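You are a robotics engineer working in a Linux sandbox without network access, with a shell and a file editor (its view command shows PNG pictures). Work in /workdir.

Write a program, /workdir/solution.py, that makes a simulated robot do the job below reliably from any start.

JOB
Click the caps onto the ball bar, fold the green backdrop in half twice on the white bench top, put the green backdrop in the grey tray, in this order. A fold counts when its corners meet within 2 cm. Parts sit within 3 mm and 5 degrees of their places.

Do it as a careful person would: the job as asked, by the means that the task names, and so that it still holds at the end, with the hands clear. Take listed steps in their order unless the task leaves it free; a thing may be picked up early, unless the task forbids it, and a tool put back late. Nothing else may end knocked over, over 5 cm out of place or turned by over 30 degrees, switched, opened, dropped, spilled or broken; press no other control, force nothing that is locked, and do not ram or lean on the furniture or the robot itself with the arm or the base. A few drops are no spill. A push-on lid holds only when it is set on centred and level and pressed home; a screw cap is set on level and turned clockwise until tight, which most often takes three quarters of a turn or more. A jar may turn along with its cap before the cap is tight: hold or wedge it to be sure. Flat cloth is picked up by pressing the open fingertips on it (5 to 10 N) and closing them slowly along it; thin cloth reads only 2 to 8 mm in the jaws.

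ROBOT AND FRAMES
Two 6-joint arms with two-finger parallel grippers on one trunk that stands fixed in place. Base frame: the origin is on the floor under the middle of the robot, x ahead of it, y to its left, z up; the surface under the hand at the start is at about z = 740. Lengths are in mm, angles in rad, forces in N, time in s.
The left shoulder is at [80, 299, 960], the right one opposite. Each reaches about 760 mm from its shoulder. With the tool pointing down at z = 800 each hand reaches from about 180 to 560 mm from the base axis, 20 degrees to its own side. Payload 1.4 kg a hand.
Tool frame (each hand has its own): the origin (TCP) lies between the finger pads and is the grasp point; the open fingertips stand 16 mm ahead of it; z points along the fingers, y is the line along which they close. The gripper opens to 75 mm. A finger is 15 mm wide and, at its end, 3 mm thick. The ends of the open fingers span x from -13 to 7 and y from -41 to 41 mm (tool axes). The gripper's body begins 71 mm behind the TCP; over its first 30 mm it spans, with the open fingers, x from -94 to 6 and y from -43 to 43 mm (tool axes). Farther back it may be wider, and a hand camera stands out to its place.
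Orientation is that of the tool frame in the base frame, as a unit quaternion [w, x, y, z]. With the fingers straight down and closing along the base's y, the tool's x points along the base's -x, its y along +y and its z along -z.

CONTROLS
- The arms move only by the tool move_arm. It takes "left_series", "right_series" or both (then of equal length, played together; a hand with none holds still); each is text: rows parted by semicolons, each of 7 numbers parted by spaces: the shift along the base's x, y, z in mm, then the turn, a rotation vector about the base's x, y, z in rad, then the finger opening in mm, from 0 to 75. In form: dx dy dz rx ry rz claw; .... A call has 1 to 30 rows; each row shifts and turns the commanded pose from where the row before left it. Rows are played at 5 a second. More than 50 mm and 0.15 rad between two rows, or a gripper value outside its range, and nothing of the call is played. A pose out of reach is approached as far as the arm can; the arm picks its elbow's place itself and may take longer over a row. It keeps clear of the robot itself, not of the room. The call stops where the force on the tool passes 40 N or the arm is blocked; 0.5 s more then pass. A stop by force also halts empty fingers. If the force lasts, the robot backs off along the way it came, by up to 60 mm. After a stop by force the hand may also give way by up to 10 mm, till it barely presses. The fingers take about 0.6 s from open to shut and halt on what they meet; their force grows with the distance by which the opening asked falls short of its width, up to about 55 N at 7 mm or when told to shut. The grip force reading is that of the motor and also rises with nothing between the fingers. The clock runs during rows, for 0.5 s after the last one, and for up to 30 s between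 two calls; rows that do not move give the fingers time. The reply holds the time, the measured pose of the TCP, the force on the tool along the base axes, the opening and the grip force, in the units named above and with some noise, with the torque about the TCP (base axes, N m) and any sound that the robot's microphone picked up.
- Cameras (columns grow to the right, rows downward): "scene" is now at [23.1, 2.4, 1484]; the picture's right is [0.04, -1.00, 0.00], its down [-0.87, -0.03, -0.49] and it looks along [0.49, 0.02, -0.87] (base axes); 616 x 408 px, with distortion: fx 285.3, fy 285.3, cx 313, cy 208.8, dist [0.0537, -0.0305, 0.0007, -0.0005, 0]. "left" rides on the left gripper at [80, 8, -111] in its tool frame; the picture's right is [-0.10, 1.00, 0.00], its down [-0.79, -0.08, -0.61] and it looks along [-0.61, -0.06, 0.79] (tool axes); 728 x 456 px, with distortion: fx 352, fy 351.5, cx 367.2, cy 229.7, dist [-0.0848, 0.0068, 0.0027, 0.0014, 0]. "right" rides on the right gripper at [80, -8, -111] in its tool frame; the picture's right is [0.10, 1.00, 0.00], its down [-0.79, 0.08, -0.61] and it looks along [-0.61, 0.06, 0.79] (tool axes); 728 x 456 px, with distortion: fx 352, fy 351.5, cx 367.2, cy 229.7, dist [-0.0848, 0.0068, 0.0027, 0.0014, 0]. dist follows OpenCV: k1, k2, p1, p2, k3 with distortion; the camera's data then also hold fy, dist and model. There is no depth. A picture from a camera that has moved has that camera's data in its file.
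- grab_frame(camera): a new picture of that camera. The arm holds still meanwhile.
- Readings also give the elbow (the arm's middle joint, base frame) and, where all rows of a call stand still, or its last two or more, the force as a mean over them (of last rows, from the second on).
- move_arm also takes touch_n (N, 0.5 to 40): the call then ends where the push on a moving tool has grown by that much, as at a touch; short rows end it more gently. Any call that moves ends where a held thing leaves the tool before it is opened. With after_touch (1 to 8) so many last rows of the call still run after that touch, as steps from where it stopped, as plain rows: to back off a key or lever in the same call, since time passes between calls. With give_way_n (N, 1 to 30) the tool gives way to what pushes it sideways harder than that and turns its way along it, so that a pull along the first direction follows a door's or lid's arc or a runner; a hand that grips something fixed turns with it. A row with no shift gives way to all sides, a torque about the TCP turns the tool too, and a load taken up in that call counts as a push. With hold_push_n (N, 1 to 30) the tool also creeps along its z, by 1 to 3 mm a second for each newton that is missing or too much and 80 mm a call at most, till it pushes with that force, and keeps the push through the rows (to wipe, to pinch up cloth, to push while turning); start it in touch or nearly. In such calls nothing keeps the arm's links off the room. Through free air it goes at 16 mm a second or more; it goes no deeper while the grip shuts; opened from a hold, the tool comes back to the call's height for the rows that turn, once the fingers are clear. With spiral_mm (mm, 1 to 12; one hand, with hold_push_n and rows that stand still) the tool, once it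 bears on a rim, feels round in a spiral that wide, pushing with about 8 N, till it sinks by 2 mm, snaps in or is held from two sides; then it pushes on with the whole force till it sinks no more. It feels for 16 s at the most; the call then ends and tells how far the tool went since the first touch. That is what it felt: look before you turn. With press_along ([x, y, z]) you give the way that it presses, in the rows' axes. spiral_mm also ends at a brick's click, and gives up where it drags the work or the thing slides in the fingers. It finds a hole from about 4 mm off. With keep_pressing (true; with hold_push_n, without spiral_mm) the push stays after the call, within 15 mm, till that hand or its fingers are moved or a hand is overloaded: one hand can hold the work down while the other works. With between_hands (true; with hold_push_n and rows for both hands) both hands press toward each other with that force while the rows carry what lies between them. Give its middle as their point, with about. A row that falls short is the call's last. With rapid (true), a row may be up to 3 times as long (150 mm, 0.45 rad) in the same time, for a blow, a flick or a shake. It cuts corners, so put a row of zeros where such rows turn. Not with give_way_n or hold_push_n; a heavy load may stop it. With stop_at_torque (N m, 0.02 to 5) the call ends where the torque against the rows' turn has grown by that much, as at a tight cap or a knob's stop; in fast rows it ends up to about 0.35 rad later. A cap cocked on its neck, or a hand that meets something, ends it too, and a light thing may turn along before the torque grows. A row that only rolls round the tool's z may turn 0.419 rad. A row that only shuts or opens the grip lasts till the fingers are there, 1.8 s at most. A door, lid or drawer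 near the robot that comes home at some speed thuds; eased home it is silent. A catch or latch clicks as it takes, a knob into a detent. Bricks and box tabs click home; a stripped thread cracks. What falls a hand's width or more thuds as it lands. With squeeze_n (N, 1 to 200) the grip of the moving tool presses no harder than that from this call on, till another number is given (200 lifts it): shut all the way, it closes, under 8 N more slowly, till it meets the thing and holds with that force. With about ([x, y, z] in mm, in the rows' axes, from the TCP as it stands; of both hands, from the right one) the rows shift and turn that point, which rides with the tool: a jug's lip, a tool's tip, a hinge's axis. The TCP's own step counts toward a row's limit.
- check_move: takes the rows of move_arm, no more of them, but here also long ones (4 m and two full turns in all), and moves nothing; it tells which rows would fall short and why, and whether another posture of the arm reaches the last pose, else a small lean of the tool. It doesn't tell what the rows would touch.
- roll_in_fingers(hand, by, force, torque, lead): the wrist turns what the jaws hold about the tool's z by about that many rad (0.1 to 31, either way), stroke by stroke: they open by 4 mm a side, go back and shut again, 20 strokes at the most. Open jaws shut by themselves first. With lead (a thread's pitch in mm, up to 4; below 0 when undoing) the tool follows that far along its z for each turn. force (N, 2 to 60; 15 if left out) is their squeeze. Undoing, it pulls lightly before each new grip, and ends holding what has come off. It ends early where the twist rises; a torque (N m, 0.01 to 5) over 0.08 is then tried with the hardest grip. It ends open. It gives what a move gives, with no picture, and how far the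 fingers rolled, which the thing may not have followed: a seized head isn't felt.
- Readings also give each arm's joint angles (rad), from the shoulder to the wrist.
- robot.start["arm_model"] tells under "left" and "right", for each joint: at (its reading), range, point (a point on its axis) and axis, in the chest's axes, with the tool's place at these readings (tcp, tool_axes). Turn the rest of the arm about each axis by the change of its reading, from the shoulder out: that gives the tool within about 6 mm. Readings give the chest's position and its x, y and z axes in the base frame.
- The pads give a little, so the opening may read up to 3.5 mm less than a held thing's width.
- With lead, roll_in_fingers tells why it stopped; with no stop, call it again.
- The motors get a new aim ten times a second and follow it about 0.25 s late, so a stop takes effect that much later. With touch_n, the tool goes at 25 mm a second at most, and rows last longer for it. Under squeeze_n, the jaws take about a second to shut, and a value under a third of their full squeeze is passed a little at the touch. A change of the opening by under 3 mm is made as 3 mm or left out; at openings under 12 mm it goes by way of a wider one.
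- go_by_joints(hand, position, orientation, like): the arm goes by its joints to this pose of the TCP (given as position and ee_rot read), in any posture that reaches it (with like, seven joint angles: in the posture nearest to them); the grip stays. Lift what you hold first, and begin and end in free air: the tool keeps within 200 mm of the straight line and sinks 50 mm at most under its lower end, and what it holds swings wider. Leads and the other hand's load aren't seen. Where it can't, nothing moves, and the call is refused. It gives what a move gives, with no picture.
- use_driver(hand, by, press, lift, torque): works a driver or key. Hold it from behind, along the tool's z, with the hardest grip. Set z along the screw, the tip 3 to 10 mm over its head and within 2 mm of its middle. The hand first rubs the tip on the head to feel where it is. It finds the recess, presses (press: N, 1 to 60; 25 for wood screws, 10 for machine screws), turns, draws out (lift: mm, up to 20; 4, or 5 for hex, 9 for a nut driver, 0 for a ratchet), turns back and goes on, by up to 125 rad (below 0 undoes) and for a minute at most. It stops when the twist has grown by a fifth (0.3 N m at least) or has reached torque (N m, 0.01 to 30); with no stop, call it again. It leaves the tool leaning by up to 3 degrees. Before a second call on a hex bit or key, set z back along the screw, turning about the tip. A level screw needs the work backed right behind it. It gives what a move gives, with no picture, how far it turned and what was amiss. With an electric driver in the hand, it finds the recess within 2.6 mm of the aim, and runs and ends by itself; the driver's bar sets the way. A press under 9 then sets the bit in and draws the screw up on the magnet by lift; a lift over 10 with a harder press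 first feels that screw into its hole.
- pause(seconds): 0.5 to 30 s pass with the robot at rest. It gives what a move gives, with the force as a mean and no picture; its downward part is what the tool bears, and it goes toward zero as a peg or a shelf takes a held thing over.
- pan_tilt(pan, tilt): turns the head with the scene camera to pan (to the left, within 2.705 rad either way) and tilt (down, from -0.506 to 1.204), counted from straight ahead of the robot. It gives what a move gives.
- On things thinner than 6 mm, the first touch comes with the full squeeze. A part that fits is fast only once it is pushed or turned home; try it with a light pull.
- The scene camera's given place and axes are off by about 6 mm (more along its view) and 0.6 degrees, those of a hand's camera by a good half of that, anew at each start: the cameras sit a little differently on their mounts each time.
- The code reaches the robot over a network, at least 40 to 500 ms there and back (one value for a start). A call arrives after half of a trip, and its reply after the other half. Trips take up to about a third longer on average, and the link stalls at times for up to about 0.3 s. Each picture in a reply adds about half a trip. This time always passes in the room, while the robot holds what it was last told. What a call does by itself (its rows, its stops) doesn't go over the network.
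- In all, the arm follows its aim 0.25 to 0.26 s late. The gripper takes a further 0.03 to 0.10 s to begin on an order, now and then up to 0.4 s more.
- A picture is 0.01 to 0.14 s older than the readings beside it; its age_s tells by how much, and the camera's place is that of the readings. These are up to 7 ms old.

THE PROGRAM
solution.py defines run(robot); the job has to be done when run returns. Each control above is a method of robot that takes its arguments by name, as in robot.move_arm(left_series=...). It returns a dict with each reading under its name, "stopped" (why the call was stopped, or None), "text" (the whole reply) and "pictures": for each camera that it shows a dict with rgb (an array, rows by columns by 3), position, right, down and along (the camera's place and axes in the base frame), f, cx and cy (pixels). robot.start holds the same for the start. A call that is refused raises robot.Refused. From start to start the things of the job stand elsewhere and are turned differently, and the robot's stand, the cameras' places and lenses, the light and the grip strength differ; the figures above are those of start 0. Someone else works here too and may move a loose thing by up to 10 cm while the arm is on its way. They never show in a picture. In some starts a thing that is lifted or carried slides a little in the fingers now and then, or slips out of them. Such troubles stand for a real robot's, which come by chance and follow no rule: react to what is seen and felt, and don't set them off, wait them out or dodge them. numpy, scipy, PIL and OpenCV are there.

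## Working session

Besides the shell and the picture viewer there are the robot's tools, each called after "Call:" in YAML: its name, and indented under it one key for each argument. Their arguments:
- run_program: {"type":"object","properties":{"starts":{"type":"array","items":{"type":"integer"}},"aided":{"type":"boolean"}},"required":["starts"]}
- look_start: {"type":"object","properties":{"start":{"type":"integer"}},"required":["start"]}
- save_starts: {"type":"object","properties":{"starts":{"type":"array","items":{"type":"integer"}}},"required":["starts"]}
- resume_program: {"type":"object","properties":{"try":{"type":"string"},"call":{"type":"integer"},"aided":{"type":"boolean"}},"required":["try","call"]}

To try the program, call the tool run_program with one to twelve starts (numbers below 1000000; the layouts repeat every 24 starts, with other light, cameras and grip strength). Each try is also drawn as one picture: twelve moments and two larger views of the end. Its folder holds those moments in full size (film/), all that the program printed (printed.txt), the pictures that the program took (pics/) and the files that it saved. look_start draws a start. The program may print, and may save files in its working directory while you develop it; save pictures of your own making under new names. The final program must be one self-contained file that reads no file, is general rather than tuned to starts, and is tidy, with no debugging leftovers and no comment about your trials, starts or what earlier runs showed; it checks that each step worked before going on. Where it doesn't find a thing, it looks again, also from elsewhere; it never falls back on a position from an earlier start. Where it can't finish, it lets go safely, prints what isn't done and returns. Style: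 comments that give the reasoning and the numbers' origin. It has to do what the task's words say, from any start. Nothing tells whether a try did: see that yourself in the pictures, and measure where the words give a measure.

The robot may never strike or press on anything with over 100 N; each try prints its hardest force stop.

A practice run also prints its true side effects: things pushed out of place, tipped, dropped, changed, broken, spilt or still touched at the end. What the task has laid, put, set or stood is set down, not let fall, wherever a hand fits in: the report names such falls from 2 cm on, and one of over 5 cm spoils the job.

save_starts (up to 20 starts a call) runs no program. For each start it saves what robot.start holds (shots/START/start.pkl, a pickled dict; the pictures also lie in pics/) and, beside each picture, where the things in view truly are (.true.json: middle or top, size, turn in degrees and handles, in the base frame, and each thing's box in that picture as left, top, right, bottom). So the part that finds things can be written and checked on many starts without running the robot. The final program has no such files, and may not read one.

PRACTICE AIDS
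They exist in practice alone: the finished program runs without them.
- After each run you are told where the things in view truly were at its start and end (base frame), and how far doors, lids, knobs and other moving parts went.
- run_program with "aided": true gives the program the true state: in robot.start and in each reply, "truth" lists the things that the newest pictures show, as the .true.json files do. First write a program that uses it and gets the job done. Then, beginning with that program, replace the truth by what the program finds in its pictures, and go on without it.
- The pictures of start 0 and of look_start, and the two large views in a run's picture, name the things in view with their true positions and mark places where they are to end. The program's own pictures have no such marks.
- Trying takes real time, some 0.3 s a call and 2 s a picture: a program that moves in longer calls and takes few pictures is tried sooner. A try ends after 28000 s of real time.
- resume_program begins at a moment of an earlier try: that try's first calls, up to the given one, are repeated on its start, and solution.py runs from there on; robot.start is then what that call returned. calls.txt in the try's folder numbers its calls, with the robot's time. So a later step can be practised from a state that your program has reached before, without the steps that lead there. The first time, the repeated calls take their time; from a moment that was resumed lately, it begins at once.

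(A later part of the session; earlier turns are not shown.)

```bash
cd /workdir && grep -n "line_path\|rig.line(" src/*.py | head -20; sed -n 1,140p src/d_caps.py
```

```text
src/c_motion.py:148:    def line_path(self, hand, poses, step, start=None):
src/c_motion.py:160:        path = self.line_path(hand, poses, step)
src/d_caps.py:193:    rig.line(CAP_HAND, shifted(pose, 45 * out), step=8)
src/d_caps.py:200:        rig.line(CAP_HAND, shifted(pose, height * out), step=6)
src/d_caps.py:202:    rig.line(CAP_HAND, pose, step=3)
src/d_caps.py:209:    rig.line(CAP_HAND, shifted(arm.target, 12 * out), shifted(pose, 60 * out), step=10)
src/d_caps.py:251:    rig.line(CAP_HAND, shifted(pose, 20 * UP), step=5)
src/d_caps.py:253:    rig.line(CAP_HAND, pose, step=3)
src/d_caps.py:256:    rig.line(CAP_HAND, shifted(pose, shift), step=3)  # slowly, or the cap would run on
src/d_caps.py:259:    rig.line(CAP_HAND, shifted(pose, shift + 50 * UP), step=10)
src/d_caps.py:312:    rig.line(CAP_HAND, shifted(pose, 20 * out), shifted(pose, -5 * out), step=6)
src/d_caps.py:315:    rig.line(CAP_HAND, shifted(pose, 60 * out), step=8)
src/d_caps.py:323:        rig.line(CAP_HAND, shifted(pose, 22 * UP), step=4)
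src/d_caps.py:327:        rig.line(CAP_HAND, pose, step=4)
src/d_caps.py:353:        rig.line(CAP_HAND, shifted(pose, OVER_BALL * UP), step=6)
src/d_caps.py:361:        rig.line(CAP_HAND, shifted(pose, (OVER_BALL + 10) * UP), step=8)


# --------------------------------------------------------------------------------------
# The caps. They lie on their sides and must go onto the balls open end down, so the hand
# takes each one leaning some 45 degrees along it, and sets it on leaning the other way.
# A cap that lies wrong for that is first laid down somewhere better.
# --------------------------------------------------------------------------------------

CAP_HAND = "left"
CAP_OPENING = 58.0  # 10 mm free on either side of a cap
CAP_WIDTHS = (32.0, 39.5)  # what the jaws read with a cap in them
OVER_BALL = 58.0  # the cap's rim is then 14 mm above the ball
# A grip is a cap's centre and axis in tool axes. It is made from the angle between the
# cap's axis and the fingers, how far behind the cap's middle the pads take it, and how
# far toward the fingertips.
GRIP_ROWS = grid(np.arange(-180, 180, 5) * DEG, (-16, 0, 8, 16), (1, 5, 10))
GRIP_AXES = np.c_[np.sin(GRIP_ROWS[:, 0]), 0 * GRIP_ROWS[:, 0], np.cos(GRIP_ROWS[:, 0])]
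GRIP_CENTRES = np.c_[0 * GRIP_ROWS[:, :2], GRIP_ROWS[:, 2]] + GRIP_ROWS[:, 1:2] * GRIP_AXES
GRIP_COST = 0.08 * np.abs(GRIP_ROWS[:, 1] - 4) + 0.2 * GRIP_ROWS[:, 2]  # deep and central grips hold best
UPRIGHT_SPINS = np.arange(0, 360, 7.5) * DEG
LYING_SPINS = np.r_[-20:21:5, 160:201:5] * DEG  # 0 and 180 degrees have the jaws level


def grips(rows):
    return GRIP_CENTRES[rows], GRIP_AXES[rows]


def holding_poses(grip, place):
    """Tool poses that put a cap, in this grip or these grips, at a place; one for each spin about its axis."""
    (held_centre, held_axis), (centre, axis) = grip, place
    upright = abs(axis[2]) > 0.7
    spins = (UPRIGHT_SPINS if upright else LYING_SPINS)[:, None]
    level_jaws = unit(np.cross(level(0) if upright else UP, axis))
    jaws = np.cos(spins) * level_jaws + np.sin(spins) * np.cross(axis, level_jaws)
    outer = np.stack([np.cross(jaws, axis), jaws, 0 * jaws + axis], -1)
    across = unit(np.cross([0, 1.0, 0], held_axis))
    inner = np.stack([across, np.cross(held_axis, across), held_axis], -2)
    axes = outer @ inner[..., None, :, :]
    return centre - (axes @ held_centre[..., None, :, None])[..., 0], axes


def holding_pose(grip, place, spin):
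    positions, axes = holding_poses(grip, place)
    return positions[spin], axes[spin]


def way_out(axes):
    """The most upward direction in which the open jaws slide off a cap."""
    jaws = axes[..., 1]
    return unit(UP - jaws * jaws[..., 2:])


def rate_holding(room, grip, place, **spared):
    """Rates holding_poses by their ease there and 60 mm above; 12 mm is as good as any more."""
    position, axes = holding_poses(grip, place)
    rating = np.minimum(room.ease(CAP_HAND, (position, axes), CAP_OPENING, **spared), 12)
    some = rating > 0
    above = position[some] + 60 * way_out(axes[some]), axes[some]
    rating[some] = np.minimum(rating[some], room.ease(CAP_HAND, above, CAP_OPENING, **spared))
    # Of equals, level jaws close without rolling the cap, and a wrist near its middle is stiffest.
    twist = np.abs(inverse(CAP_HAND, position, axes)[0][..., 4:] - JOINT_MIDDLE[4:]).max(-1)
    return rating - 2 * np.abs(axes[..., 2, 1]) - 0.3 * twist


def rate_balls(room, grip):
    """{free ball: ratings for setting a cap on it in this grip}

    The hand passes over the near balls on its way to the far ones, so those are served first.
    """
    free = [k for k in (3, 2, 1, 0) if k not in room.capped]
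    return {k: np.minimum(rate_holding(room, grip, (room.seat(k), -UP), ball=k), most) for k, most in zip(free, (12, 7, 6.8, 6.6))}


def rate_grips_for_balls(room):
    """For each grip, how well it suits the best free ball. The pads must hold the cap's upper half."""
    rating = np.full(len(GRIP_ROWS), -9.0)
    rows = (np.abs(GRIP_ROWS[:, 0]) < 66 * DEG) & (GRIP_ROWS[:, 1] >= 0)
    rating[rows] = np.max([r.max(1) for r in rate_balls(room, grips(rows)).values()], 0)
    return rating


def perched_on(room, cap):
    """The free ball that a cap rests on, if any."""
    return next((k for k in range(4) if np.linalg.norm((cap[0] - room.seat(k))[:2]) < 12), None)


def find_perched(view, room, ball):
    """A cap that rests on a ball, as high as the rim lets it or lower; None if there is none."""
    cap, contrast = match_cap(view, [(room.seat(ball) + h * UP, -UP) for h in range(0, 40, 4)], 3)
    return cap if contrast > 0.55 else None


def survey_caps(rig):
    """Lists the loose caps from the scene camera, turning the head if some are missing."""
    room = rig.room
    rig.go_home(*SIDE)
    for pan, tilt in HEAD_TURNS:
        rig.turn_head(pan, tilt)
        view = rig.look("scene")
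        track_bar(rig, view)
        room.caps = [cap for cap in (find_perched(view, room, k) for k in range(4) if k not in room.capped) if cap]
        known = room.caps + [(room.seat(k), UP) for k in room.capped]
        view.hidden = view.cover([cap_body(*cap) for cap in known], grow=2)
        left = view.red & ~view.hidden
        while left.any():
            _, labels, stats, middles = cv2.connectedComponentsWithStats(left.astype(np.uint8))
            k = 1 + stats[1:, cv2.CC_STAT_AREA].argmax()
            if stats[k, cv2.CC_STAT_AREA] < 20:  # the farthest caps cover about 100 px
                break
            near = view.on_plane(middles[k], LYING_Z)
            cap = find_cap(view, near, 36) if room.inside_bench(near) > -5 else None
            found = labels == k if cap is None else view.cover([cap_body(*cap)], grow=2)
            if cap is not None:
                room.caps.append(cap)
                view.hidden |= found
            left &= ~(found if (left & found).any() else labels == k)
        if len(room.caps) + len(room.capped) >= 4:
            return


def cap_view(rig):
    """A picture from the hand that also refreshes the calibration, with seated caps masked out."""
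    room = rig.room
    view = rig.look(CAP_HAND)
    rig.calibration.see_bar(view, room.capped, [k for k in (perched_on(room, cap) for cap in room.caps) if k is not None])
    view.pose = rig.calibration.camera_pose(view)  # what counts is the cap's place as the arm reckons it
    return view


def find_again(view, room, cap, reach):
    """The same cap in a new view, with its open end kept; None if it has gone."""
    ball = perched_on(room, cap)
    seen = find_cap(view, cap[0], reach) if ball is None else find_perched(view, room, ball)
    if seen is None:
        return None
    if ball is not None:
        return fit_cap(view, seen, np.eye(6)[:5], [3, 3, 5, 0.15, 0.15])[0]
    return seen[0], seen[1] * (1 if seen[1] @ cap[1] >= 0 else -1)
```

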